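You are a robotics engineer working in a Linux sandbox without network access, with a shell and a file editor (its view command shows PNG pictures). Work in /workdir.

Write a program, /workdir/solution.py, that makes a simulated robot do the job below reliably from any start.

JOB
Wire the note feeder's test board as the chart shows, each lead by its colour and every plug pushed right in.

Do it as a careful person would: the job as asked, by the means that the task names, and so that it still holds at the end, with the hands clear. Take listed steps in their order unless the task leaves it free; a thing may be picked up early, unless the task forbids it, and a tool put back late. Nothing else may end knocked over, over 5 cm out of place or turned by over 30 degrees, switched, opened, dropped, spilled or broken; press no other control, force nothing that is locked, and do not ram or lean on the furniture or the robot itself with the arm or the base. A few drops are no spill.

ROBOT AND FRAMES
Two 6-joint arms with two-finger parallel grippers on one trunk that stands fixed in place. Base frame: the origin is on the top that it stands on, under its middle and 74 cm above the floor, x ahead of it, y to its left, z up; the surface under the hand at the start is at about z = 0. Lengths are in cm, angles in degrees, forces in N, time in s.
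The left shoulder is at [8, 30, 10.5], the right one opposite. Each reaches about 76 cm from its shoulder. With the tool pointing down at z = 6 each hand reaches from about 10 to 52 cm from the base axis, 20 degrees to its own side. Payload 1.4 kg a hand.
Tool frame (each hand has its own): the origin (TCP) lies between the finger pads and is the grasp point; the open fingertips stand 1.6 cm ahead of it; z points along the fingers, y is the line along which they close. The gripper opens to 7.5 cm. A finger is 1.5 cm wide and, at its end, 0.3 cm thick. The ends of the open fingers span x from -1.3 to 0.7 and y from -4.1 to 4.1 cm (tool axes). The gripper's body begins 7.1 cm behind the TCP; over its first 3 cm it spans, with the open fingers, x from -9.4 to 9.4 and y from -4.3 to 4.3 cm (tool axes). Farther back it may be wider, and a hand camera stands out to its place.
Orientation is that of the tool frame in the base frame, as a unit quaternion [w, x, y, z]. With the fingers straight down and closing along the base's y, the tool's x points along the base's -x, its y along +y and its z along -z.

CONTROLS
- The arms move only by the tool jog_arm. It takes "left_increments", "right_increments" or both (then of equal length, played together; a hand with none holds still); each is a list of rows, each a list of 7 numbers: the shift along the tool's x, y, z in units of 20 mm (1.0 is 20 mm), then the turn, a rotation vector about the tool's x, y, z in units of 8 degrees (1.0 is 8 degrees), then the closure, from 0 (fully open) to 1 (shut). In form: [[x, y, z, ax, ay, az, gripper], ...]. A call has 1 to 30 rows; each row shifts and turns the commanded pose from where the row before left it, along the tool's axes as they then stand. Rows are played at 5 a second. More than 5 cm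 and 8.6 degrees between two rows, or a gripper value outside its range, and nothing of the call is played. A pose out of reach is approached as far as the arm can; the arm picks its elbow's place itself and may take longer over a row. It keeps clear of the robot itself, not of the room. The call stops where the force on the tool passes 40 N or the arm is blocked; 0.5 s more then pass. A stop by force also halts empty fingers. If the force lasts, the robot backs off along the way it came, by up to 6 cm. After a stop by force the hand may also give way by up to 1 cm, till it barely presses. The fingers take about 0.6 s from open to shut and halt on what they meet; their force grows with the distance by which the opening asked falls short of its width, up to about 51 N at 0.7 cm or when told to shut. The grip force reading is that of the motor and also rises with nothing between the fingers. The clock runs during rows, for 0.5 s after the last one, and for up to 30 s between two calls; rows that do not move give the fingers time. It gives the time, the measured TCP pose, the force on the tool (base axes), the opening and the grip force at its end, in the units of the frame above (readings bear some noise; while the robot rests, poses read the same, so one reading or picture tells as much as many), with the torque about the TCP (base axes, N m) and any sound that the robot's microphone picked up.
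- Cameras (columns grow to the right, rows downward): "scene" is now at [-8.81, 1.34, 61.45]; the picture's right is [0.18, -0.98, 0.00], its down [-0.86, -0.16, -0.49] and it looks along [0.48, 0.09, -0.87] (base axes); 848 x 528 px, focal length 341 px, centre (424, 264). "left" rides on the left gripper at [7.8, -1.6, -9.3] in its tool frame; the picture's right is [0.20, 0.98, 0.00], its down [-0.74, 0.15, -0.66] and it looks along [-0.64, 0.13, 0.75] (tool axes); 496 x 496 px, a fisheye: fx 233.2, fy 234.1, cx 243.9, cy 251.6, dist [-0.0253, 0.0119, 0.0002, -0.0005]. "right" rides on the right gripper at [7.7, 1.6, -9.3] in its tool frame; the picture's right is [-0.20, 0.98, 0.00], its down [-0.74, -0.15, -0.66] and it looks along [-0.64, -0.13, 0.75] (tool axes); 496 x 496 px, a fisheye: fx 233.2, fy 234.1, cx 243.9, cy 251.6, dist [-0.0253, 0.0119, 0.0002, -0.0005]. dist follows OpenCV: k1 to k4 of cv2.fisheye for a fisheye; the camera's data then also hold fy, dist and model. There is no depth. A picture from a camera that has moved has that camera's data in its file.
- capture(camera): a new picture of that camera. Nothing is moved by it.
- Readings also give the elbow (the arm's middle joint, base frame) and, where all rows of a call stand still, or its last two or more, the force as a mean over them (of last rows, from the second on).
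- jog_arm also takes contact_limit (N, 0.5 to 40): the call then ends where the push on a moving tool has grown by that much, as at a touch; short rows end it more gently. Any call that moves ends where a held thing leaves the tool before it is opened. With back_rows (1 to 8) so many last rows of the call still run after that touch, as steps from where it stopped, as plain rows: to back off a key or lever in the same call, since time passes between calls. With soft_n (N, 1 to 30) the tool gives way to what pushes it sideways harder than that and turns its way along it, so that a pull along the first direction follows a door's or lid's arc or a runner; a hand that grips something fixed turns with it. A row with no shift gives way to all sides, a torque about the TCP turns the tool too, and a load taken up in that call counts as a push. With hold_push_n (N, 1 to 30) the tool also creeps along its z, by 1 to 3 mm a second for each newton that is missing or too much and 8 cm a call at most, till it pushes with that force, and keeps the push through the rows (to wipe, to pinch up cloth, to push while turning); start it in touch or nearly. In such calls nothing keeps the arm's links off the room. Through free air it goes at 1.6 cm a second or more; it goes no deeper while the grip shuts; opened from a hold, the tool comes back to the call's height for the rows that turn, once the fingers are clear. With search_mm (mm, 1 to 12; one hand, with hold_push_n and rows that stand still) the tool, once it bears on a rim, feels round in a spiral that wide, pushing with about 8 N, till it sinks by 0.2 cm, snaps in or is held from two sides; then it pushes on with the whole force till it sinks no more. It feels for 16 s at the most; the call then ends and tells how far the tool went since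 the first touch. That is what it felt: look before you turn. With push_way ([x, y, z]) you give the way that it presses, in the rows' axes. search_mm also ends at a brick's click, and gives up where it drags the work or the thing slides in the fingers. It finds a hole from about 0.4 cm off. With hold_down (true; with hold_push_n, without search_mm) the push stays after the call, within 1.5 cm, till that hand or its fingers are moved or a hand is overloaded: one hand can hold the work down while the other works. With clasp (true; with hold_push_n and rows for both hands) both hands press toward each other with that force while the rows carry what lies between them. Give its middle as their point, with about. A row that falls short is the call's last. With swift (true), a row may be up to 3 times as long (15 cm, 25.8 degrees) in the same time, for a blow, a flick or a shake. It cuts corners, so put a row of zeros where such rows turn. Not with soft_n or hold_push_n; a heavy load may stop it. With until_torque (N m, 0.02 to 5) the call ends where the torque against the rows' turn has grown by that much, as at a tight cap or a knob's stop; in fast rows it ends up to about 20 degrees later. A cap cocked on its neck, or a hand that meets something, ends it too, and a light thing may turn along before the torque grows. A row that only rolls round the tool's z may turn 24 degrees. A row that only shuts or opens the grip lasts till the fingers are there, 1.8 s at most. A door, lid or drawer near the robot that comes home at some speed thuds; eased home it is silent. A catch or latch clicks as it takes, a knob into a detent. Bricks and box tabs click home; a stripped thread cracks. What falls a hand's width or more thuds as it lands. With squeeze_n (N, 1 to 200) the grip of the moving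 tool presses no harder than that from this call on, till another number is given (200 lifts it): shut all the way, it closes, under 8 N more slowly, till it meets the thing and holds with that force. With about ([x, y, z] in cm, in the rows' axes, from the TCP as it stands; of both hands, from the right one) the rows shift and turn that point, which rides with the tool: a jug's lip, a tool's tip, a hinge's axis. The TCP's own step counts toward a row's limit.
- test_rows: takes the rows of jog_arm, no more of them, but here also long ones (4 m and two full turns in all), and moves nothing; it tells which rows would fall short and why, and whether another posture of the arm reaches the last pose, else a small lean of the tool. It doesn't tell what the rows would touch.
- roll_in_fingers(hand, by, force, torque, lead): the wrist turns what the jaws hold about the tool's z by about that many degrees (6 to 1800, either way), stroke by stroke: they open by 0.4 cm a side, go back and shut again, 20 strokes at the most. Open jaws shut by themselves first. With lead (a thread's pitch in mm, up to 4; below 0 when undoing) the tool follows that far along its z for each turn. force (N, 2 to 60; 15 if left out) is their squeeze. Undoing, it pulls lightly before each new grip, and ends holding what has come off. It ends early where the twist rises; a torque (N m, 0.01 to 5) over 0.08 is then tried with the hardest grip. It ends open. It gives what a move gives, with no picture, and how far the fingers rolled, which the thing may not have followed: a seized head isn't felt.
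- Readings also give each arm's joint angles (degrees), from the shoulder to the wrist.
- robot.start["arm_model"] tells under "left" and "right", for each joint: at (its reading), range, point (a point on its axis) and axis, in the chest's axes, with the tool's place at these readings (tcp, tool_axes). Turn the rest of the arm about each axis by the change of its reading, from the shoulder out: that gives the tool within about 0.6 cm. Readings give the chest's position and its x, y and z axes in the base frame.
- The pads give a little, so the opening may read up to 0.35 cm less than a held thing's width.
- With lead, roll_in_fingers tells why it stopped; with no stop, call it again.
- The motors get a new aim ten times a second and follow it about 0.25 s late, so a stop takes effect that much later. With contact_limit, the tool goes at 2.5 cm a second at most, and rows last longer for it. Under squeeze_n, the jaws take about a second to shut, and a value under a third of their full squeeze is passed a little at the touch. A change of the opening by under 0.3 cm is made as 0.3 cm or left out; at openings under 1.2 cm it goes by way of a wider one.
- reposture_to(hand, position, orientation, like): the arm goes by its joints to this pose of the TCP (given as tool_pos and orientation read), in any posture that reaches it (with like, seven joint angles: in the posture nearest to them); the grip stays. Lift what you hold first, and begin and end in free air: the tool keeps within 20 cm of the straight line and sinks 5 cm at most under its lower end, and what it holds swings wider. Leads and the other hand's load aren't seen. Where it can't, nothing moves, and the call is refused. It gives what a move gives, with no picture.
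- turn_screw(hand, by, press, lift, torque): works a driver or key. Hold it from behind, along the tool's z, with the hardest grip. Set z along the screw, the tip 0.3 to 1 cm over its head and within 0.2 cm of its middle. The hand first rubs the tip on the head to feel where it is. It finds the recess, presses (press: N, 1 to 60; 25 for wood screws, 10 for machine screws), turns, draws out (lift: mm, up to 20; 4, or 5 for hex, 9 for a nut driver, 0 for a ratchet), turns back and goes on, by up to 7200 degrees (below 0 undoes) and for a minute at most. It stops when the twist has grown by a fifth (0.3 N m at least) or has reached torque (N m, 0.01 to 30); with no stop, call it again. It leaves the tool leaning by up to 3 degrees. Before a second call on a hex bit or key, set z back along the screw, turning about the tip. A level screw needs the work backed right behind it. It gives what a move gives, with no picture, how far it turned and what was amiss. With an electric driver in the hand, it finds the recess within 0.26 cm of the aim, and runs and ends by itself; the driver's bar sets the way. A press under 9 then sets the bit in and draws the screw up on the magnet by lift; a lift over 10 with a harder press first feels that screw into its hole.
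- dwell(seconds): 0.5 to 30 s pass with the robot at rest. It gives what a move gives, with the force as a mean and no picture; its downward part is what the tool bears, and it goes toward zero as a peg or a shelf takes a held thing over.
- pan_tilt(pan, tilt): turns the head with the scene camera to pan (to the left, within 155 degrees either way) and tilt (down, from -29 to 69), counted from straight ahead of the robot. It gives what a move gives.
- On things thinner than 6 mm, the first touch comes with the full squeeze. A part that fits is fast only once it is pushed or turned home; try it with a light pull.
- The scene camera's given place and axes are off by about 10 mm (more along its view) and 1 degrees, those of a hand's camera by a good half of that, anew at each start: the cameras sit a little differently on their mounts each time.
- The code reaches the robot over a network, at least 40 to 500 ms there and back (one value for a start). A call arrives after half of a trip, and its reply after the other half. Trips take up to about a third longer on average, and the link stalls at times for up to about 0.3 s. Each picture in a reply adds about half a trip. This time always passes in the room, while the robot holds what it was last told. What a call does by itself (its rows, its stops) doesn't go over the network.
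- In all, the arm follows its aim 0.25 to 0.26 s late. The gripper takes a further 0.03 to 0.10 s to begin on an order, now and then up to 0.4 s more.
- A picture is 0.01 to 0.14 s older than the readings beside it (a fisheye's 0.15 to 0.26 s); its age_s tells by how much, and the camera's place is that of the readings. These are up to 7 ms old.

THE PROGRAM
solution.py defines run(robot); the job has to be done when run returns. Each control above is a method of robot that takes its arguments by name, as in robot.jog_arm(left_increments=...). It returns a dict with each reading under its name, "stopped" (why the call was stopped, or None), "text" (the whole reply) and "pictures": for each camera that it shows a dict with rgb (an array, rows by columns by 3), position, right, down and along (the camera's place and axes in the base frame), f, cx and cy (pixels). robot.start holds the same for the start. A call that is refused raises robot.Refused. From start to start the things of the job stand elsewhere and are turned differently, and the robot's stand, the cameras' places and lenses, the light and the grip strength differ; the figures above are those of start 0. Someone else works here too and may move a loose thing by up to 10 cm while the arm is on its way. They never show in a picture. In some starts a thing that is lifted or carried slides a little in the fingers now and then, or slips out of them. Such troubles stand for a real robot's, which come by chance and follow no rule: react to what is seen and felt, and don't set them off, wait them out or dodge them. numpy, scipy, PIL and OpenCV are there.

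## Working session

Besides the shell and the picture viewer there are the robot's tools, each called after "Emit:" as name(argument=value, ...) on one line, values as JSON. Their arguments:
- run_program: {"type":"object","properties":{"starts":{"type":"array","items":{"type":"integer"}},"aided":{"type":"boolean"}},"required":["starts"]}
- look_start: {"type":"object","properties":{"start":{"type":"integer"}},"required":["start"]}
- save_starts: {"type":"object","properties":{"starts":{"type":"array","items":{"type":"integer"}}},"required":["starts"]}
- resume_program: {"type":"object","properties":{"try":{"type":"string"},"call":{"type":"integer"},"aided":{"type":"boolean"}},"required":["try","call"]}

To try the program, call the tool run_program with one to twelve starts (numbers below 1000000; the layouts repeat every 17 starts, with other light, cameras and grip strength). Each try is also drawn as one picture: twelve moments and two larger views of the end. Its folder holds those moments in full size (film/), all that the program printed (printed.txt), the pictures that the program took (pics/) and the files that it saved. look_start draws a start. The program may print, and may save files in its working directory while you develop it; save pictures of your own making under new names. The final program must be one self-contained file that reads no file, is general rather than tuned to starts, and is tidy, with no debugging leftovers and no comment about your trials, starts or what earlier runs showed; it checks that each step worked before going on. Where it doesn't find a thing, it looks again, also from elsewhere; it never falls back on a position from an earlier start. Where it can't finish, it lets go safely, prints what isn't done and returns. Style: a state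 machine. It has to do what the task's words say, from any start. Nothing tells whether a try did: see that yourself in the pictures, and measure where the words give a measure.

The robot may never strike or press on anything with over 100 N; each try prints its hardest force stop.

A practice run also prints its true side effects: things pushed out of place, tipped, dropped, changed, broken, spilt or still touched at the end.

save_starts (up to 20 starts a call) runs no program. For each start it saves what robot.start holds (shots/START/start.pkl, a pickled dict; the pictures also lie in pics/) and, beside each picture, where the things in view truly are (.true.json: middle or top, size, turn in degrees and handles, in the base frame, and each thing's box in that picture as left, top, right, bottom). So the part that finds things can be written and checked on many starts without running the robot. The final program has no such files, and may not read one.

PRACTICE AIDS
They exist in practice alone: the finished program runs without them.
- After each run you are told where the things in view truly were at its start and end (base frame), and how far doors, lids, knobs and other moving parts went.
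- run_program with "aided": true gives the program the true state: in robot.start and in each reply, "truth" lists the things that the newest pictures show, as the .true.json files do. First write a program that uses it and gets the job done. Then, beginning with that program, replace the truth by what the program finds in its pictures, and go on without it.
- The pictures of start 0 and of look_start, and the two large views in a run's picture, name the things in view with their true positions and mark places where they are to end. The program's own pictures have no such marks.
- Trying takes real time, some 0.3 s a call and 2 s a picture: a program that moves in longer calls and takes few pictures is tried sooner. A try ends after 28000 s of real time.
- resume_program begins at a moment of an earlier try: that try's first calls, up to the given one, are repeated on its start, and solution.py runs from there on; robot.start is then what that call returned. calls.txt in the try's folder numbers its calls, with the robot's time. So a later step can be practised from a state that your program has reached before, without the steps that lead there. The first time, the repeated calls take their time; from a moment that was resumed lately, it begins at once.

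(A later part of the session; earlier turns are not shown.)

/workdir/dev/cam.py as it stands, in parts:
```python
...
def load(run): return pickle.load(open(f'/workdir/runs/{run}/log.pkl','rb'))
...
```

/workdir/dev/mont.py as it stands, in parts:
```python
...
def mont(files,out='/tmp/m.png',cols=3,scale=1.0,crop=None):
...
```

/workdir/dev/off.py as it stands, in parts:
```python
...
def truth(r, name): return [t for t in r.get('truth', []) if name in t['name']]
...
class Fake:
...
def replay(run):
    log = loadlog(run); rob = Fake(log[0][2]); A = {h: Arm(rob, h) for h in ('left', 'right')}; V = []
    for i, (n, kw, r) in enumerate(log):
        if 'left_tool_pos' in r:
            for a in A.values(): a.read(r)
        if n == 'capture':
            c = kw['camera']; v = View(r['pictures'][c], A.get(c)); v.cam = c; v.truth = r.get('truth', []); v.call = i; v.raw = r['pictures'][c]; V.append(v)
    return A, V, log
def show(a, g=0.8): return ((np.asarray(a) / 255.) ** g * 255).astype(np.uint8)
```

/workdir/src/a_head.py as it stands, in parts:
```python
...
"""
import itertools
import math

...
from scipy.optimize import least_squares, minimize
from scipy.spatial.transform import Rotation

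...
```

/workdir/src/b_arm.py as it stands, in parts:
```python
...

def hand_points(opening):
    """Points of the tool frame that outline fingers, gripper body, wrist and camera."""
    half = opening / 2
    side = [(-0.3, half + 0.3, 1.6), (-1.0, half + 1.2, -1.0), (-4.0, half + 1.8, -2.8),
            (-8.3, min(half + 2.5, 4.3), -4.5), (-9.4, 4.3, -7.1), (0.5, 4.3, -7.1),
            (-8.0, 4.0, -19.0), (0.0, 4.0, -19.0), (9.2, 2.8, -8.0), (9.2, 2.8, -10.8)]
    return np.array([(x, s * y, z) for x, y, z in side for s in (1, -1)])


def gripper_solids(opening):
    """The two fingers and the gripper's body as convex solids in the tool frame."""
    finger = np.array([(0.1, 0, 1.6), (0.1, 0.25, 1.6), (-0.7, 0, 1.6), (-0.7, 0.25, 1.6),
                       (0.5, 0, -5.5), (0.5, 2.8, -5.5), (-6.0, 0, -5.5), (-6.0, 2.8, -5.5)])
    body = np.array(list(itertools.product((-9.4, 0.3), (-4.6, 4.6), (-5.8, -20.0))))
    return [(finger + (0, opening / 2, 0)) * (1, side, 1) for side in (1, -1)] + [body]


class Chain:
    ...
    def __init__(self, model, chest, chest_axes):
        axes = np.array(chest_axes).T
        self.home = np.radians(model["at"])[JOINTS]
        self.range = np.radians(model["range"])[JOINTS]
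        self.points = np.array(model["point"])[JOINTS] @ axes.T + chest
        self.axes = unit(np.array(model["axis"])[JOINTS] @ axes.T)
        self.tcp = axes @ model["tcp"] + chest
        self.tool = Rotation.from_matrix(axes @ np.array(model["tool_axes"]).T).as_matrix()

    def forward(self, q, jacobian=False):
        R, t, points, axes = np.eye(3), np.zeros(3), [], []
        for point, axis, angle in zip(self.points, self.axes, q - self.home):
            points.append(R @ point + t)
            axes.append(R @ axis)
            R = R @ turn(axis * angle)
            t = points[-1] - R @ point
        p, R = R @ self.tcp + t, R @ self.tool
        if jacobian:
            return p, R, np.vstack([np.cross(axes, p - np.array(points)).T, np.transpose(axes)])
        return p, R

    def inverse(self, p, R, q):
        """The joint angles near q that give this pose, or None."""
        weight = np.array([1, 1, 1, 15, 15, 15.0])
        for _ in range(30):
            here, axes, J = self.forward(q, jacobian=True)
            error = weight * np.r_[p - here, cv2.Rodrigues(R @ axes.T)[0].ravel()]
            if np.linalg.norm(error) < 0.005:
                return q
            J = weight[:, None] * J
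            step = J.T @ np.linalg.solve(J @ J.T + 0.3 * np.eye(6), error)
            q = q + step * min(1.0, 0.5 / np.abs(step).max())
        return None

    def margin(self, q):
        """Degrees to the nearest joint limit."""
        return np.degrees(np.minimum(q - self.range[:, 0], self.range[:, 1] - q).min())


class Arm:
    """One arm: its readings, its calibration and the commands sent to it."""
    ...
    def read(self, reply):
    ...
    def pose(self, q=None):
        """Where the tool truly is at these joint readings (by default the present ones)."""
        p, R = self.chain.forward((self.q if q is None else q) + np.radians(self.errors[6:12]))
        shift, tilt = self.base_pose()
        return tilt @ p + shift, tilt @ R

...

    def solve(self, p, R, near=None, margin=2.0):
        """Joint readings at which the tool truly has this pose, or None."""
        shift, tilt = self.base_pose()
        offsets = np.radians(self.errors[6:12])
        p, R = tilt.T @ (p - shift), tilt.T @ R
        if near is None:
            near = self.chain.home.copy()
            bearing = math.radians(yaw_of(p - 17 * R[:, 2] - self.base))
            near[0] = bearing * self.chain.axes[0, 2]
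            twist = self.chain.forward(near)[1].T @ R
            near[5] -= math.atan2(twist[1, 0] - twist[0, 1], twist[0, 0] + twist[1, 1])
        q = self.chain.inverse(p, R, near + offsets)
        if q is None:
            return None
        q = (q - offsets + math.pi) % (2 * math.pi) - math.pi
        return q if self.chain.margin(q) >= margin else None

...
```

```bash
cd /workdir; cat src/c_view.py src/d_board.py; cat dev/build.sh dev/harness.py dev/off.py dev/t1.py dev/g1.py
```

```text
# ----------------------------------------------------------------------------------- cameras

class View:
    """A picture with its camera; a hand camera's pose comes from the arm's calibration."""

    def __init__(self, picture, arm=None):
        self.rgb = picture["rgb"]
        self.focal = np.array([picture["f"], picture.get("fy", picture["f"])])
        self.centre = np.array([picture["cx"], picture["cy"]])
        self.dist = picture["dist"] if picture.get("model") == "fisheye" else None
        self.p = np.array(picture["position"], float)
        self.R = Rotation.from_matrix(np.column_stack([picture[k] for k in ("right", "down", "along")])).as_matrix()
        self.arm, self.cache = arm, {}
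        if arm:
            tool = self.R @ arm.mount[1].T
            self.q = arm.chain.inverse(self.p - tool @ arm.mount[0], tool, arm.q)
            self.q, self.width = arm.q if self.q is None else self.q, arm.width
            self.update()

    def update(self):
        self.p, self.R = self.arm.camera_pose(self.q)

    def bend(self, angle):
        return 1 + sum(k * angle ** (2 * i + 2) for i, k in enumerate(self.dist))

    def project(self, points):
        local = (points - self.p) @ self.R
        if self.dist is None:
            return local[..., :2] / np.maximum(local[..., 2:], 1e-3) * self.focal + self.centre
        radius = np.maximum(np.linalg.norm(local[..., :2], axis=-1, keepdims=True), 1e-9)
        angle = np.minimum(np.arctan2(radius, local[..., 2:]), 1.5)
        return local[..., :2] / radius * angle * self.bend(angle) * self.focal + self.centre

    def ray(self, pixels):
        flat = (np.asarray(pixels, float) - self.centre) / self.focal
        if self.dist is None:
            return unit(np.concatenate([flat, np.ones_like(flat[..., :1])], -1)) @ self.R.T
        radius = np.maximum(np.linalg.norm(flat, axis=-1, keepdims=True), 1e-9)
        angle = radius
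        for _ in range(5):
            angle = radius / self.bend(angle)
        return np.concatenate([flat / radius * np.sin(angle), np.cos(angle)], -1) @ self.R.T

    def hit(self, pixels, z):
        """Where the rays through these pixels meet the level z."""
        ray = self.ray(pixels)
        return self.p + ray * (z - self.p[2]) / ray[..., 2:]

    def sample(self, image, points):
        where = self.project(points).astype(np.float32)
        return cv2.remap(image, where[..., 0], where[..., 1], cv2.INTER_LINEAR)

    def level(self, image, centre, reach, step):
        """The image as seen from above on the level of centre; rows run along y, columns along x."""
        return self.sample(image, level_grid(centre, reach, step))

    def cached(self, key, make):
        if key not in self.cache:
            self.cache[key] = make()
        return self.cache[key]

    def logs(self):
        """Log brightness of green, and the log ratios red to green and green to blue."""
        def make():
            red, green, blue = cv2.split(np.log(cv2.GaussianBlur(self.rgb.astype(np.float32), (0, 0), 0.6) + 8))
            return green, red - green, green - blue
        return self.cached("logs", make)

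    def hidden(self, solids):
        """Mask of the pixels that these convex solids cover."""
        mask = np.zeros(self.rgb.shape[:2], np.uint8)
        for corners in solids:
            edges = np.array([np.linspace(a, b, 5) for a, b in itertools.combinations(corners, 2)])
            cv2.fillConvexPoly(mask, cv2.convexHull(self.project(edges.reshape(-1, 3)).round().astype(np.int32)), 1)
        return mask

    def clear(self):
        """1 where the picture shows the room, 0 on the camera's own gripper and outside its lens."""
        def make():
            if self.arm is None:
                return np.ones(self.rgb.shape[:2], np.float32)
            p, R = self.arm.pose(self.q)
            own = cv2.dilate(self.hidden([p + s @ R.T for s in gripper_solids(self.width)]), np.ones((9, 9), np.uint8))
            rows, columns = np.indices(own.shape)
            lens = np.hypot(columns - self.centre[0], rows - self.centre[1]) < 0.495 * own.shape[1]
            return (lens & (own == 0)).astype(np.float32)
        return self.cached("clear", make)


def level_grid(centre, reach, step):
    ticks = np.arange(-round(reach / step), round(reach / step) + 1) * step
    x, y = np.meshgrid(ticks, ticks)
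    return centre + np.stack([x, y, 0 * x], -1)


def peak(scores):
    """Row and column of the highest score, to a fraction of a cell; None at the border."""
    j, i = np.unravel_index(scores.argmax(), scores.shape)
    if not (0 < j < scores.shape[0] - 1 and 0 < i < scores.shape[1] - 1):
        return None
    lines = scores[j - 1:j + 2, i], scores[j, i - 1:i + 2]
    return np.array([j, i]) + [(a - c) / min(2 * (a + c - 2 * b), -1e-9) for a, b, c in lines]


# --------------------------------------------------------------------------- board and chart

BOARD_HALF = np.array([18.0, 10.5])
BOARD_TOP = 2.7
BLOCK_HALF = np.array([5.25, 1.25])
BLOCK_TOP = 4.7
BLOCKS = [(u, v) for v in (3, -3) for u in (-9, 9)]
SOCKETS = {"BATTERY +": (-11, 3), "BATTERY -": (-7, 3), "MOTOR -": (7, 3), "MOTOR +": (11, 3),
           "SWITCH IN": (-11, -3), "SWITCH OUT": (-7, -3), "BUTTON IN": (7, -3), "BUTTON OUT": (11, -3)}
RING_RADIUS = 0.62


class Board:
    """The board's pose: u runs to its right, v to its far side."""

    def __init__(self, x, y, yaw):
        self.centre, self.yaw = np.array([x, y, 0.0]), yaw
        self.axes = np.column_stack([heading(yaw), heading(yaw + 90), UP])

    def point(self, u, v, z=0.0):
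        return self.centre + self.axes @ (u, v, z)

    def local(self, points):
        return (points - self.centre) @ self.axes

    def socket(self, name):
        return self.point(*SOCKETS[name], BLOCK_TOP)

    def beyond(self, points):
        """How far points lie outside the board's outline; below 0 over the board."""
        return (np.abs(self.local(points)[..., :2]) - BOARD_HALF).max(-1)

    def beyond_blocks(self, points):
        local = self.local(points)[..., None, :2]
        return (np.abs(local - BLOCKS) - BLOCK_HALF).max(-1).min(-1)


def locate_board(view, centre, reach, yaws):
    """Match the orange top and the four white blocks; gives the best pose and a score up to 1."""
    step, half = 0.3, 23.1
    _, rg, gb = view.logs()
    orange = (2 * ramp(rg + gb, 0.42, 0.62) - 1).astype(np.float32) * view.clear()
    maps = [view.level(orange, at_height(centre, z), reach + half, step) for z in (BOARD_TOP, BLOCK_TOP)]
    grid, best = level_grid(np.zeros(3), half, step), (-1.0, None)
    for yaw in yaws:
        board = Board(0, 0, yaw)
        edge, block = board.beyond(grid), board.beyond_blocks(grid)
        score = 0
        for image, (plus, minus) in zip(maps, (((edge < 0) & (edge > -2), (edge > 0) & (edge < 2)),
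                                               ((block > 0.3) & (block < 1.8), block < 0))):
            pattern = (plus / plus.sum() - minus / minus.sum()).astype(np.float32)
            score = score + cv2.matchTemplate(image, pattern, cv2.TM_CCORR) / 4
        j, i = np.unravel_index(score.argmax(), score.shape)
        if score[j, i] > best[0]:
            x, y, _ = level_grid(centre, reach, step)[j, i]
            best = float(score[j, i]), Board(x, y, yaw)
    return best[1], best[0]


def find_ring(view, where, reach):
    """The pixel of the socket ring within reach of this place, or None."""
    step, half = 0.04, 0.88
    radius = np.linalg.norm(level_grid(np.zeros(3), half, step), axis=-1)
    pattern = ramp(radius, RING_RADIUS - 0.06, RING_RADIUS + 0.06).astype(np.float32)
    green = view.level(view.rgb[..., 1].astype(np.float32), where, reach + half, step)
    scores = cv2.matchTemplate(green, pattern, cv2.TM_CCOEFF_NORMED)
    cell = peak(scores)
    if cell is None or scores.max() < 0.75:
        return None
    point = where + step * np.r_[cell[::-1] - scores.shape[0] // 2, 0]
    return view.project(point) if view.level(view.clear(), point, half, 0.2).min() > 0.5 else None


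def find_rings(view, board, reach, names=SOCKETS):
    found = {name: find_ring(view, board.socket(name), reach) for name in names}
    return {name: pixel for name, pixel in found.items() if pixel is not None}


def calibrate(arm, sightings, board, move_board):
    """Fit the arm's errors (and the board's pose) to the rings seen; gives the board and the misses in pixels."""
    count = len(arm.errors)

    def unpack(x):
        arm.errors = x[:count] * arm.SPREAD
        return Board(*(np.r_[board.centre[:2], board.yaw] + x[count:])) if move_board else board

    def misses(x):
        placed, out = unpack(x), []
        for view, rings in sightings:
            view.update()
            out.append(view.project(np.array([placed.socket(name) for name in rings])) - list(rings.values()))
        return np.vstack(out)

    def residuals(x):
        miss = misses(x) / 0.5
        return np.r_[(miss / (1 + (miss ** 2).sum(1, keepdims=True) / 6) ** 0.25).ravel(), x[:count]]

    x = least_squares(residuals, np.r_[arm.errors / arm.SPREAD, np.zeros(3 * move_board)], max_nfev=25).x
    return unpack(x), np.linalg.norm(misses(x), axis=1)


#!/bin/bash
# build.sh [experiment.py]: sources + harness + experiment; without argument the clean program
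cd /workdir
if [ -z "$1" ]; then cat src/[a-z]_*.py > solution.py; else cat src/[a-z]_*.py dev/harness.py $(for f in "$@"; do echo dev/$f; done) > solution.py; fi
python3 -c "import ast;ast.parse(open('/workdir/solution.py').read())"


# ---- development harness
import pickle, time as _time
class Logged:
    def __init__(s, robot):
        s._r = robot; s.start = robot.start; s.Refused = robot.Refused; s.log = [('start', {}, dict(robot.start))]; s.n = 0; s.last = robot.start
    def __getattr__(s, name):
        if name.startswith('__'): raise AttributeError(name)
        def call(**kw):
            r = getattr(s._r, name)(**kw); s.n += 1; s.last = r
            s.log.append((name, kw, {k: v for k, v in r.items()}))
            return r
        return call
    def save(s): pickle.dump(s.log, open('log.pkl', 'wb'))
def truth(r, name): return [t for t in r.get('truth', []) if name in t['name']]
"""offline helpers: load sources and logs"""
import glob, pickle, os, sys, json
from PIL import Image, ImageDraw
for _f in sorted(glob.glob('/workdir/src/[a-z]_*.py')): exec(compile(open(_f).read(), _f, 'exec'))
from mont import mont
np.set_printoptions(suppress=True, linewidth=170, precision=2)
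def truth(r, name): return [t for t in r.get('truth', []) if name in t['name']]
def loadlog(run):
    d = glob.glob(f'/workdir/runs/{run}')[0]
    log = pickle.load(open(d + '/log.pkl', 'rb'))
    files = {c: sorted(glob.glob(f'{d}/pics/*_{c}.png'), key=lambda f: int(os.path.basename(f).split('_')[0])) for c in ('left', 'right', 'scene')}
    for n, kw, r in log:
        for c, p in r.get('pictures', {}).items():
            if 'rgb' not in p and 'jpg' in p: p['rgb'] = cv2.imdecode(p['jpg'], 1)
    return log
class Fake:
    def __init__(s, start): s.start = start
def replay(run):
    log = loadlog(run); rob = Fake(log[0][2]); A = {h: Arm(rob, h) for h in ('left', 'right')}; V = []
    for i, (n, kw, r) in enumerate(log):
        if 'left_tool_pos' in r:
            for a in A.values(): a.read(r)
        if n == 'capture':
            c = kw['camera']; v = View(r['pictures'][c], A.get(c)); v.cam = c; v.truth = r.get('truth', []); v.call = i; v.raw = r['pictures'][c]; V.append(v)
    return A, V, log
def show(a, g=0.8): return ((np.asarray(a) / 255.) ** g * 255).astype(np.uint8)
exec(open('/workdir/dev/off.py').read())
import time
ims=[]
for s in (2,5,8,12):
    A,V,log=replay(f'018_start{s}'); L=A['left']; bd=truth(log[0][2],'board')[0]
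    t=time.time(); B,sc=locate_board(V[0],np.array([32,15,0.]),45,range(-180,0,4)); print(s,'scene',B.centre-bd['centre'],B.yaw-bd['yaw'],round(sc,2),round(time.time()-t,2))
    S=[]
    for v in V[2:]:
        v.update(); b,sc=locate_board(v,B.centre,5,B.yaw+np.arange(-8,9,2)); r=find_rings(v,b,1.5)
        if len(r)>=4:
            S.append((v,r)); B,m=calibrate(L,S,B,True)
        print('   ',(b.centre-B.centre)[:2],round(b.yaw-B.yaw,1),round(sc,2),len(r),end=' |')
    for it in range(2):
        for v in V[2:]: v.cache.pop('clear',None)
        S=[(v,find_rings(v,B,0.3)) for v in V[2:]]; B,m=calibrate(L,S,B,True)
    print('\n  err',L.errors,'miss',np.median(m).round(2),np.sort(m)[-4:],len(m),B.centre-bd['centre'],round(B.yaw-bd['yaw'],2),round(time.time()-t,1))
    for v in (V[2],V[5]):
        im=show(v.rgb); im[v.clear()==0,2]=140
        for n,p in find_rings(v,B,0.3).items(): cv2.circle(im,tuple(p.round().astype(int)),2,(0,255,0),-1)
        ims.append(np.rot90(im,2))
    if s==8:
        g=level_grid(np.zeros(3),20,0.04)[200:800]; top=V[2].sample(V[2].rgb,B.centre+(g*[1,-1,1]+[0,0,4.7])@B.axes.T)
        for k in range(0,1001,25): top[::5,k]=255
        for k in range(0,600,25): top[k,::5]=255
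        Image.fromarray(top).save('/tmp/s.png')
mont(ims,cols=4,scale=0.9)
def lookpose(arm, target, dist, bearing, elev, spin):
    """camera at dist from target, seen from bearing/elev; the target 25 deg into the free half; spin turns about the ray"""
    ray = -heading(bearing, elev)
    mp, mR = arm.mount
    inside = unit(mR @ np.array([0, -sind(24), cosd(24)]))
    A = frame(inside, np.array([1., 0, 0])); B = frame(ray, heading(spin))
    R = B @ A.T
    return target - dist * ray - R @ mp, R
def run(robot):
    r = Logged(robot)
    try:
        L, Rt = Arm(r, 'left'), Arm(r, 'right')
        bd = truth(r.start, 'board')[0]; B = at_height(bd['centre'], 4.7)
        q = L.chain.home.copy(); q[0] += math.radians(50) * L.chain.axes[0, 2]; q[1] -= 0.3; q[2] += 0.15
        L.opening = Rt.opening = 0.0
        L.go(q); print('park', L.pose()[0])
        r.pan_tilt(pan=25, tilt=50); r.capture(camera='scene')
        for P in ((36, 58), ):
            b = yaw_of(at_height(P, 0) - L.base)
            L.go(L.solve(*lookpose(L, at_height(P, 0), 27, b + 180, 65, b + 180))); L.look()
        rng = np.random.default_rng(0)
        for arm, n, tgt, dmax in ((L, 10, B, 30), (Rt, 8, B + 4 * heading(bd['yaw']), 36)):
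            C = []; t0 = _time.time()
            for i in range(1500):
                p, R = lookpose(arm, tgt + rng.normal(0, 2, 3) * [1, 1, 0], rng.uniform(19, dmax), rng.uniform(-180, 180), rng.uniform(35, 90), rng.uniform(-180, 180))
                H = p + hand_points(0) @ R.T
                if H[:, 2].min() < 10 or H[:, 0].max() > B[0] + 14: continue
                q = arm.solve(p, R, margin=6)
                if q is not None and np.hypot(*(H - L.base)[:, :2].T).min() > 11 and np.hypot(*H[:, :2].T).min() > 10: C.append(q)
                if len(C) >= 60: break
            C = np.array(C); print(arm.name, len(C), i, _time.time() - t0)
            pick = [np.argmin(np.linalg.norm(C - arm.q, axis=1))]
            while len(pick) < min(n, len(C)):
                pick.append(np.argmax(np.linalg.norm(C[:, None] - C[pick], axis=2).min(1)))
            todo = list(C[pick])
            while todo:
                q = todo.pop(int(np.argmin([np.abs(t - arm.q).max() for t in todo])))
                low = min((lambda p, R: (p + hand_points(0) @ R.T)[:, 2].min())(*arm.pose(arm.q + (q - arm.q) * f)) for f in np.linspace(0, 1, 9))
                if low < 7.5: print('skip low', low); continue
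                try: arm.go(q)
                except Setback as e: print(e, [k for k in r.last if 'reach' in k], r.last['stopped'])
                arm.look(); print(arm.name, np.degrees(q).round(), 'low', round(low, 1), 'dq', np.degrees(arm.q - q).round(2), 'lag', np.degrees(arm.aim - arm.q).round(2))
            if arm is L:
                for P in ((34, 3), (38, -8)):
                    b = yaw_of(at_height(P, 0) - L.base)
                    L.go(L.solve(*lookpose(L, at_height(P, 0), 27, b + 180, 65, b + 180))); L.look()
                q = L.chain.home.copy(); q[0] += math.radians(50) * L.chain.axes[0, 2]; q[1] -= 0.3; q[2] += 0.15
                L.go(q)
    finally:
        r.save()
```

```bash
cd /workdir/dev; sed -i 's/S=\[(v,find_rings(v,B,0.3)) for v in V\[2:\]\]; B,m/S=[(v,find_rings(v,B,0.3)) for v in V[2:]]; S=[x for x in S if x[1]]; B,m/' t1.py; rm -f /tmp/m.png /tmp/s.png; python3 t1.py; ls -la /tmp/m.png /tmp/s.png; cat mont.py show.py; cat ../runs/018_start5/printed.txt | head -40
```

```text
2 scene [-0.7 -1.3 -3. ] 1.0 0.76 0.45
    [ 0.43 -0.19] -0.6 0.59 7 |    [-0.48  0.83] -0.1 0.78 8 |    [ 0.16 -0.4 ] -0.0 0.77 8 |    [ 0.07 -0.06] -0.2 0.54 6 |    [-0.18  0.01] 0.8 0.78 8 |    [-0.01  0.01] 0.1 0.69 8 |    [-0.06  0.29] 0.1 0.73 6 |    [0.49 0.03] 0.5 0.56 5 |    [ 0.02 -0.3 ] 0.3 0.74 6 |    [-0.31  0.28] 0.0 0.73 8 |    [ 0.  -0.6] 0.0 0.2 1 |
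  err [ 0.16  0.2   0.23  0.01  0.27  0.89 -0.   -0.39  0.03  1.2   1.03 -0.47  0.    0.   -0.58  0.08 -0.34 -0.  ] miss 0.54 [1.53 1.55 1.56 1.68] 71 [-0.51  0.32 -3.  ] 0.31 3.7
5 scene [-0.7  0.8 -3.1] -2.0 0.68 0.43
    [-0.34  0.67] -0.1 0.68 8 |    [-0.38  0.38] 0.6 0.79 8 |    [ 0.08 -0.77] 0.2 0.69 8 |    [-0.45 -0.36] -1.3 0.5 5 |    [-0.29  0.36] 1.0 0.58 7 |    [0.45 0.12] 0.4 0.62 5 |    [0.02 0.02] 0.1 0.62 6 |    [-0.07 -0.01] 0.1 0.56 5 |    [0.3 0. ] 0.0 0.52 3 |    [ 0.37 -0.28] 0.0 0.67 5 |    [ 0.9 -0.6] -2.0 0.1 0 |
  err [-0.72  0.41 -0.06  0.27  0.1   0.58 -0.   -0.1   0.72 -0.6  -1.39 -0.36 -0.   -0.   -0.28  0.12 -0.2   0.  ] miss 0.57 [1.12 1.14 1.37 1.66] 60 [-0.12 -0.23 -3.1 ] -0.78 3.1
8 scene [-1.  -1.3 -3. ] 0.0 0.62 0.35
    [ 0.53 -1.29] 1.8 0.5 7 |    [-0.35 -1.27] 5.1 0.45 7 |    [-1.2 -0.2] 0.3 0.44 8 |    [0.19 0.01] 1.1 0.45 5 |    [ 0.01 -0.32] 0.1 0.52 7 |    [-0.27  0.26] -0.5 0.72 8 |    [-0.33 -0.3 ] 0.3 0.51 6 |    [-0.28  0.26] -0.3 0.49 4 |    [ 0.3 -0.3] 0.0 0.26 2 |
  err [-0.34  0.7   0.81 -0.18 -0.26  2.98 -0.   -0.02 -0.09  1.66  3.4  -1.54  0.   -0.   -0.44 -0.44 -0.27 -0.  ] miss 0.75 [1.48 1.5  1.53 1.59] 53 [-0.8   0.93 -3.  ] 0.12 2.6
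12 scene [ 0.8  2.  -3. ] 0.0 0.62 0.36
    [0.88 0.49] 0.3 0.71 8 |    [-0.46  0.88] -0.2 0.64 5 |    [0.41 0.05] -0.7 0.69 6 |    [ 0.67 -0.17] -0.3 0.61 5 |    [-0.36 -0.12] 0.4 0.55 8 |    [ 0.29 -0.01] -0.0 0.84 8 |    [-0.1   0.31] 0.5 0.66 6 |    [-0.04  0.02] -0.3 0.65 8 |    [ 0.02 -0.31] -0.1 0.76 6 |    [ 0.01 -0.01] 0.0 0.64 8 |    [-0.3 -0.3] 0.0 0.36 3 |
  err [-0.24 -0.45  0.11 -0.16  0.19 -0.08 -0.    0.49  0.24  2.12 -1.27  0.19 -0.    0.   -0.4   0.15 -0.93  0.  ] miss 0.64 [1.37 1.4  1.45 1.66] 71 [-1.18 -0.29 -3.  ] -0.08 3.9
-rw-r--r-- 1 agent agent 2220890 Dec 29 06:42 /tmp/m.png
-rw-r--r-- 1 agent agent  526942 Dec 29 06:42 /tmp/s.png
import sys
from PIL import Image, ImageDraw
def mont(files,out='/tmp/m.png',cols=3,scale=1.0,crop=None):
    ims=[Image.open(f).convert('RGB') if isinstance(f,str) else Image.fromarray(f) for f in files]
    if crop: ims=[i.crop(crop) for i in ims]
    ims=[i.resize((int(i.width*scale),int(i.height*scale)),Image.LANCZOS) for i in ims]
    w=max(i.width for i in ims); h=max(i.height for i in ims)
    im=Image.new('RGB',(w*min(cols,len(ims)),h*((len(ims)+cols-1)//cols)))
    for k,i in enumerate(ims):
        if isinstance(files[k],str): ImageDraw.Draw(i).text((3,3),files[k].split('/')[-1],fill=(255,255,0))
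        im.paste(i,((k%cols)*w,(k//cols)*h))
    im.save(out)
if __name__=='__main__':
    mont(sys.argv[3:],cols=int(sys.argv[1]),scale=float(sys.argv[2]))
import sys,glob,os
from mont import mont
import numpy as np
from PIL import Image, ImageDraw
def L(f,g=0.7,crop=None):
    a=np.array(Image.open(f).convert('RGB'))/255.
    if 'scene' not in f: a=np.rot90(a,2)
    im=Image.fromarray((a**g*255).astype(np.uint8))
    if crop: im=im.crop(crop)
    ImageDraw.Draw(im).text((3,3),os.path.basename(f)[:-4],fill=(255,255,0))
    return np.array(im)
if __name__=='__main__':
    import argparse
    ap=argparse.ArgumentParser(); ap.add_argument('run'); ap.add_argument('cam'); ap.add_argument('-c',type=int,default=4); ap.add_argument('-s',type=float,default=0.8)
    ap.add_argument('-r',default='1:'); ap.add_argument('-k',default=None); ap.add_argument('-o',default='/tmp/m.png'); ap.add_argument('-n',default=None); ap.add_argument('-g',type=float,default=0.7)
    a=ap.parse_args()
    d=glob.glob(f'/workdir/runs/{a.run}*')[0]
    fs=sorted([f for c in a.cam.split(',') for f in glob.glob(f'{d}/pics/*_{c}.png')],key=lambda f:int(os.path.basename(f).split('_')[0]))
    if a.n: fs=[f for f in fs if int(os.path.basename(f).split('_')[0]) in eval(a.n)]
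    else: fs=eval(f'fs[{a.r}]')
    mont([L(f,a.g,eval(a.k) if a.k else None) for f in fs],cols=a.c,scale=a.s,out=a.o); print(len(fs))
park [25.0699597  52.20000917 16.88998032]
left 23 1499 0.9095189571380615
left [-16.  -4. 104.  76.  81. -13.] low 12.9 dq [-0.13  0.26 -0.19 -0.04 -0.13 -0.15] lag [ 0.43 -0.76  0.69 -0.56 -0.37 -0.35]
left [  7.  -5. 105.  80.  97.   5.] low 12.7 dq [ 0.4  -0.13  0.11 -0.03  0.04  0.35] lag [-0.1  -0.37  0.39  0.63  0.46  0.15]
left [  7. -10. 109.  78. 103.  36.] low 12.5 dq [-0.04 -0.05  0.04 -0.03 -0.2   0.16] lag [-0.12 -0.45  0.46 -0.57  0.7   0.34]
left [  4. -19. 116.  81. 112.  60.] low 12.5 dq [ 0.35  0.02  0.01  0.19 -0.01  0.48] lag [-0.65 -0.52  0.49  0.41  0.51  0.02]
left [-47. -16. 114.  80.  74.  56.] low 12.3 dq [ 0.16  0.05  0.04 -0.19  0.11 -0.21] lag [-0.46  0.45 -0.54 -0.41 -0.61 -0.29]
left [ 50.  -2. 122.  79. 122. -35.] low 9.3 dq [ 0.14  0.2  -0.03 -0.22 -0.16 -0.02] lag [ 0.16  0.3   0.53 -0.38  0.66 -0.48]
left [ 31. -22. 125.  74. 117. -44.] low 10.2 dq [ 0.22  0.25 -0.13 -0.04 -0.02  0.1 ] lag [-0.52 -0.75  0.63 -0.56 -0.48 -0.6 ]
left [ 11.  -9. 110.  78.  91. -63.] low 12.2 dq [0.13 0.11 0.2  0.05 0.02 0.01] lag [-0.43  0.39 -0.7   0.55 -0.52 -0.51]
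left [ 36. -15. 120.  77. 107. -73.] low 11.8 dq [ 0.26  0.16 -0.06 -0.01 -0.09  0.25] lag [ 0.04 -0.66  0.56 -0.59  0.59 -0.75]
left [  38.  -20.  123.   79.  115. -106.] low 11.8 dq [ 0.08  0.16 -0.34  0.27 -0.39  0.14] lag [ 0.22 -0.66  0.84  0.33  0.89 -0.64]
Traceback (most recent call last):
  File "solution.py", line 369, in run
    L.go(L.solve(*lookpose(L, at_height(P, 0), 27, b + 180, 65, b + 180))); L.look()
    ~~~~^^^^^^^^^^^^^^^^^^^^^^^^^^^^^^^^^^^^^^^^^^^^^^^^^^^^^^^^^^^^^^^^^^
  File "solution.py", line 245, in go
    if not self.follow([*via, self.lead(q, via[-1] if len(via) else self.q)], **options):
                              ~~~~~~~~~^^^^^^^^^^^^^^^^^^^^^^^^^^^^^^^^^^^^
  File "solution.py", line 241, in lead
    return q + self.lag * np.clip((q - start) / math.radians(0.25), -1, 1)
                                   ~~^~~~~~~
TypeError: unsupported operand type(s) for -: 'NoneType' and 'float'
```

View /tmp/m.png

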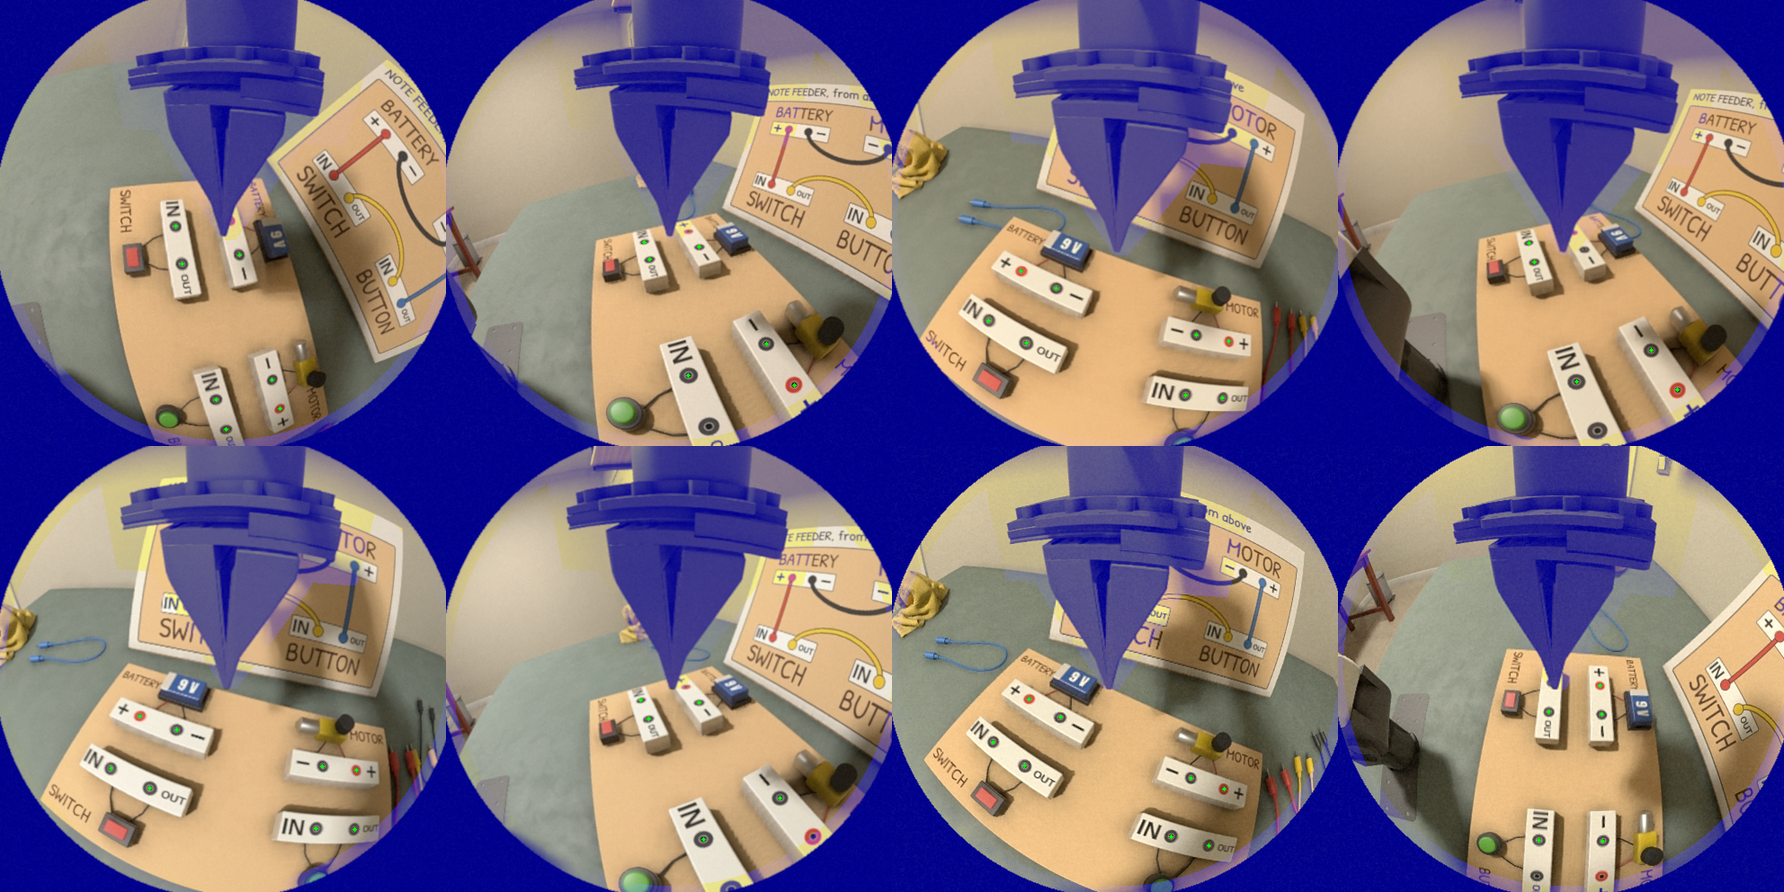

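View /tmp/s.png

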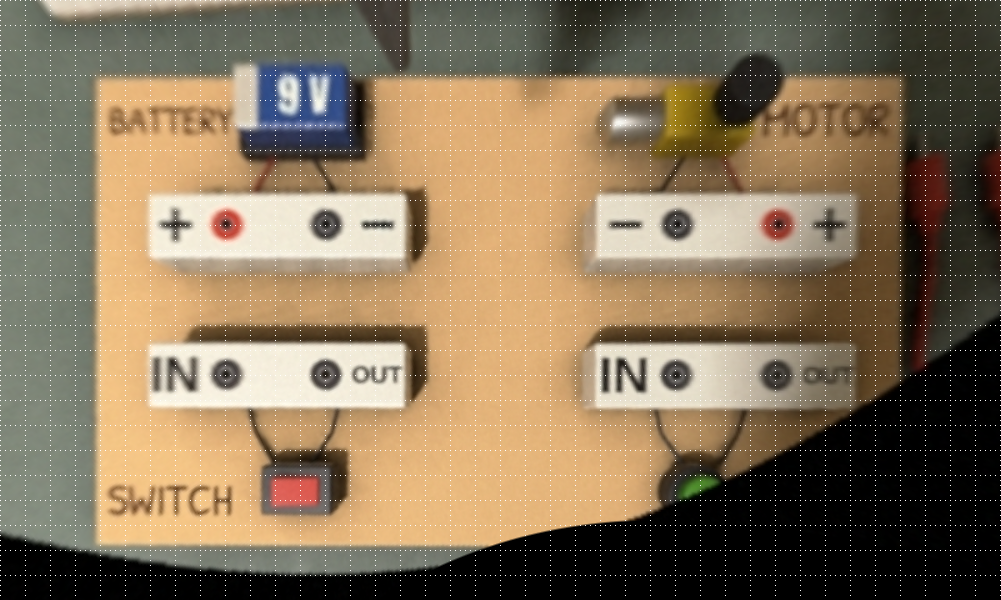

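```bash
cd /workdir; ls runs/018_start5 runs/018_start5/pics | head -50; cat runs/018_start5/calls.txt | head -12; python3 - <<'E'
import pickle,numpy as np
np.set_printoptions(suppress=True,precision=1,linewidth=200)
for s in range(17):
    st=pickle.load(open(f'/workdir/shots/{s}/start.pkl','rb'))
    import json,glob
    T={}
    for f in glob.glob(f'/workdir/shots/{s}/pics/*.true.json'):
        j=json.load(open(f)); j=j if isinstance(j,list) else j.get('things',j)
        for t in j: T[t['name']]=t
    if s==0:
        for k,t in T.items(): print(k,{a:b for a,b in t.items() if a not in('name','box')})
    print(s,[ (k[:3],np.round(t['centre'][:2]).astype(int).tolist(),int(np.hypot(t['centre'][0]-6,t['centre'][1]-30))) for k,t in sorted(T.items()) if 'plug' in k and 'black' in k])
st=pickle.load(open(f'/workdir/shots/0/start.pkl','rb'))
print(st['arm_model']['left'])
E
```

```text
runs/018_start5:
calls.txt
film
film.png
log.pkl
pics
printed.txt
solution.py

runs/018_start5/pics:
000_left.json
000_left.png
000_right.json
000_right.png
000_scene.json
000_scene.png
003_scene.json
003_scene.png
005_left.json
005_left.png
008_left.json
008_left.png
010_left.json
010_left.png
012_left.json
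012_left.png
015_left.json
015_left.png
017_left.json
017_left.png
020_left.json
020_left.png
022_left.json
022_left.png
024_left.json
024_left.png
027_left.json
027_left.png
029_left.json
029_left.png
032_left.json
032_left.png
1 3.0 s jog_arm
2 4.4 s pan_tilt
3 4.6 s capture
4 6.3 s jog_arm
5 6.5 s capture
6 10.3 s jog_arm
7 10.5 s capture
8 12.1 s jog_arm
9 12.2 s capture
10 14.2 s jog_arm
11 14.4 s capture
12 16.2 s jog_arm
red lead {'centre': [20.0, -0.1, 0.3], 'corners': [[14.1, -0.1, 0.2], [15.3, -3.4, 0.2], [27.6, -0.2, 0.6], [26.4, 3.7, 0.6]], 'top_z': 0.6}
red plug {'centre': [29.8, 0.5, 0.6], 'size': [1.2, 1.2, 5.0], 'yaw': 79.0, 'tilt': 90, 'foot_top_z': [0.0, 1.2]}
yellow lead {'centre': [24.0, -5.8, 0.3], 'corners': [[18.3, -4.6, 0.2], [18.6, -8.0, 0.2], [31.2, -7.3, 0.6], [31.1, -3.3, 0.6]], 'top_z': 0.6}
yellow plug {'centre': [33.5, -7.3, 0.6], 'size': [1.2, 1.2, 5.0], 'yaw': -80.0, 'tilt': 90, 'foot_top_z': [0.0, 1.3]}
blue lead {'centre': [38.6, 50.1, 0.3], 'corners': [[35.8, 45.2, 0.2], [39.5, 44.4, 0.2], [41.8, 56.8, 0.6], [37.9, 57.7, 0.6]], 'top_z': 0.6}
blue plug {'centre': [42.3, 59.1, 0.6], 'size': [1.2, 1.2, 5.0], 'yaw': -2.0, 'tilt': 90, 'foot_top_z': [0.0, 1.3]}
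black lead {'centre': [18.3, -19.7, 0.3], 'corners': [[12.8, -20.8, 0.2], [14.7, -24.1, 0.2], [25.6, -17.8, 0.6], [23.5, -14.3, 0.6]], 'top_z': 0.6}
black plug {'centre': [27.6, -16.6, 0.6], 'size': [1.2, 1.2, 5.0], 'yaw': -48.0, 'tilt': 90, 'foot_top_z': [0.0, 1.2]}
wiring chart {'centre': [54.0, 24.4, 13.3], 'size': [42.0, 19.3, 26.5], 'yaw': -91.0, 'tilt': 0, 'foot_top_z': [0.0, 26.5]}
test board {'centre': [24.2, 28.9, 3.0], 'size': [36.0, 21.0, 6.0], 'yaw': -91.0, 'tilt': 0, 'foot_top_z': [0.0, 6.0]}
0 [('bla', [28, -17], 51)]
1 [('bla', [47, -1], 51)]
2 [('bla', [38, -12], 53)]
3 [('bla', [47, -7], 55)]
4 [('bla', [44, -11], 56)]
5 [('bla', [29, -13], 49)]
6 [('bla', [36, -12], 51)]
7 [('bla', [47, -13], 59)]
8 [('bla', [47, -9], 56)]
9 [('bla', [48, -10], 57)]
10 [('bla', [30, -10], 46)]
11 [('bla', [35, -16], 54)]
12 [('bla', [45, -17], 60)]
13 [('bla', [48, -8], 56)]
14 [('bla', [42, -14], 56)]
15 [('bla', [44, 0], 48)]
16 [('bla', [46, -1], 51)]
{'at': [0.54, 25.07, 0.0, 76.06, 79.54, 89.45, 0.57], 'range': [[-148.0, 173.0], [-88.0, 118.0], [0.0, 0.0], [2.0, 175.0], [-88.0, 88.0], [2.0, 178.0], [-118.0, 118.0]], 'point': [[6.0, 30.0, -4.09], [8.0, 29.98, 0.0], [8.0, 29.98, 0.0], [19.19, 29.87, 23.92], [44.38, 29.64, 25.07], [48.25, 29.6, 17.63], [44.25, 29.61, 14.14]], 'axis': [[0.0, 0.0, -1.0], [0.0094, 1.0, 0.0], [0.0, 0.0, 0.0], [0.0094, 1.0, 0.0], [0.0094, 1.0, 0.0], [0.9999, -0.0094, -0.0118], [0.0119, 0.0095, 0.9999]], 'slides': [False, False, False, False, False, False, False], 'tcp': [39.7, 29.48, 1.1], 'tool_axes': [[-0.9999, -0.0005, 0.0119], [-0.0006, 1.0, -0.0095], [-0.0119, -0.0095, -0.9999]]}
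```

```bash
cd /workdir; python3 - <<'E'
import re
s=open('src/b_arm.py').read()
old=s[s.index('def hand_points'):s.index('def gripper_solids')]
new='''def hand_points(opening):
    """Points of the tool frame that outline fingers, gripper body, wrist and camera."""
    y = opening / 2
    flare = min(y + 2.5, 4.3)
    lines = [[(0.1, y + 0.3, 1.6), (0.5, y + 2.8, -5.5), (0.5, 4.3, -7.1), (0, 4, -19)],
             [(-0.7, y + 0.3, 1.6), (-1, y + 1.2, -1), (-4, y + 1.8, -2.8), (-8.3, flare, -4.5),
              (-9.4, 4.3, -7.1), (-8, 4, -19)],
             [(-0.3, y, 1.6), (-1, y, -1), (-4, y, -2.8), (-8.3, min(y, 1), -4.5), (-9.4, 1, -7.1)],
             [(-4, y + 1.8, -2.8), (-4.5, 4.6, -6), (-4.5, 4.6, -19)],
             [(0.5, 1, -9), (6.4, 1, -8), (9.2, 1, -8), (9.2, 1, -10.8)],
             [(6.4, 2.8, -8), (9.2, 2.8, -8), (9.2, 2.8, -10.8)]]
    side = np.vstack([np.linspace(a, b, 2 + int(math.dist(a, b) / 1.5))
                      for line in lines for a, b in zip(line, line[1:])])
    return np.vstack([side, side * (1, -1, 1)])


'''
s=s.replace(old,new)
old=s[s.index('    def forward(self'):s.index('    def inverse(self')]
new='''    def forward(self, q, jacobian=False):
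        """Tool position and axes for one joint vector or for a stack of them."""
        angles = (q - self.home)[..., None, None]
        turns = np.eye(3) + np.sin(angles) * self.cross + (1 - np.cos(angles)) * (self.cross @ self.cross)
        R, t, points, axes = np.eye(3), np.zeros(3), [], []
        for i, (point, axis) in enumerate(zip(self.points, self.axes)):
            points.append(R @ point + t)
            axes.append(R @ axis)
            R = R @ turns[..., i, :, :]
            t = points[-1] - R @ point
        p, R = R @ self.tcp + t, R @ self.tool
        if jacobian:
            return p, R, np.vstack([np.cross(axes, p - np.array(points)).T, np.transpose(axes)])
        return p, R

'''
s=s.replace(old,new)
s=s.replace('''        self.tcp = axes @ model''','''        self.cross = np.cross(np.eye(3), self.axes[:, None])
        self.tcp = axes @ model''')
s=s.replace("return tilt @ p + shift, tilt @ R","return p @ tilt.T + shift, tilt @ R")
s=s.replace("return np.degrees(np.minimum(q - self.range[:, 0], self.range[:, 1] - q).min())","return np.degrees(np.minimum(q - self.range[:, 0], self.range[:, 1] - q).min(-1))")
s=s.replace('''    def solve(self, p, R, near''','''    def outline(self, q=None, opening=None):
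        """The hand's outline points in the world, for one joint vector or a stack of them."""
        p, R = self.pose(q)
        return p[..., None, :] + hand_points(self.opening if opening is None else opening) @ np.swapaxes(R, -1, -2)

    def solve(self, p, R, near''')
s=s.replace("def hand_points(opening):","@functools.lru_cache\ndef hand_points(opening):")
open('src/b_arm.py','w').write(s)
s=open('src/a_head.py').read()
s=s.replace("import itertools\n","import functools\nimport itertools\n")
s=s.replace("from scipy.spatial.transform","from scipy.spatial import cKDTree\nfrom scipy.spatial.transform")
open('src/a_head.py','w').write(s)
s=open('src/d_board.py').read()
s=s.replace("BLOCK_HALF = np.array([5.25, 1.25])","BLOCK_HALF = np.array([5.15, 1.3])")
open('src/d_board.py','w').write(s)
E
cat > dev/t0.py <<'E'
exec(open('/workdir/dev/off.py').read())
st=pickle.load(open('/workdir/shots/3/start.pkl','rb')); L=Arm(Fake(st),'left')
q=L.q+np.random.default_rng(0).normal(0,.4,(5,6))
p,R=L.pose(q); print(p[2],L.pose(q[2])[0], L.outline(q).shape)
a=L.chain.axes[1]; print(np.allclose(L.chain.cross[1]@np.array([1,2,3.]),np.cross(a,[1,2,3.])))
print(L.pose()[0],st['left_tool_pos'])
# chart pictures
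ims=[]
for s in (2,5,8,12):
    A,V,log=replay(f'018_start{s}'); ims.append(show(V[0].rgb)); print(truth(log[0][2],'chart')[0])
mont(ims,cols=2,scale=1.0)
E
cd dev; python3 t0.py
```

```text
[36.8  65.18 31.39] [36.8  65.18 31.39] (5, 178, 3)
True
[39.63 29.48 11.54] [39.63, 29.48, 11.54]
{'name': 'wiring chart', 'centre': [59.9, 34.1, 13.3], 'size': [42.0, 19.3, 26.5], 'yaw': -84.0, 'tilt': 0, 'foot_top_z': [0.0, 26.5]}
{'name': 'wiring chart', 'centre': [53.9, 30.0, 13.3], 'size': [42.0, 19.3, 26.5], 'yaw': -95.0, 'tilt': 0, 'foot_top_z': [0.0, 26.5]}
{'name': 'wiring chart', 'centre': [59.5, 28.0, 13.3], 'size': [42.0, 19.3, 26.5], 'yaw': -92.0, 'tilt': 0, 'foot_top_z': [0.0, 26.5]}
{'name': 'wiring chart', 'centre': [59.5, 21.3, 13.3], 'size': [42.0, 19.3, 26.5], 'yaw': -87.0, 'tilt': 0, 'foot_top_z': [0.0, 26.5]}
```

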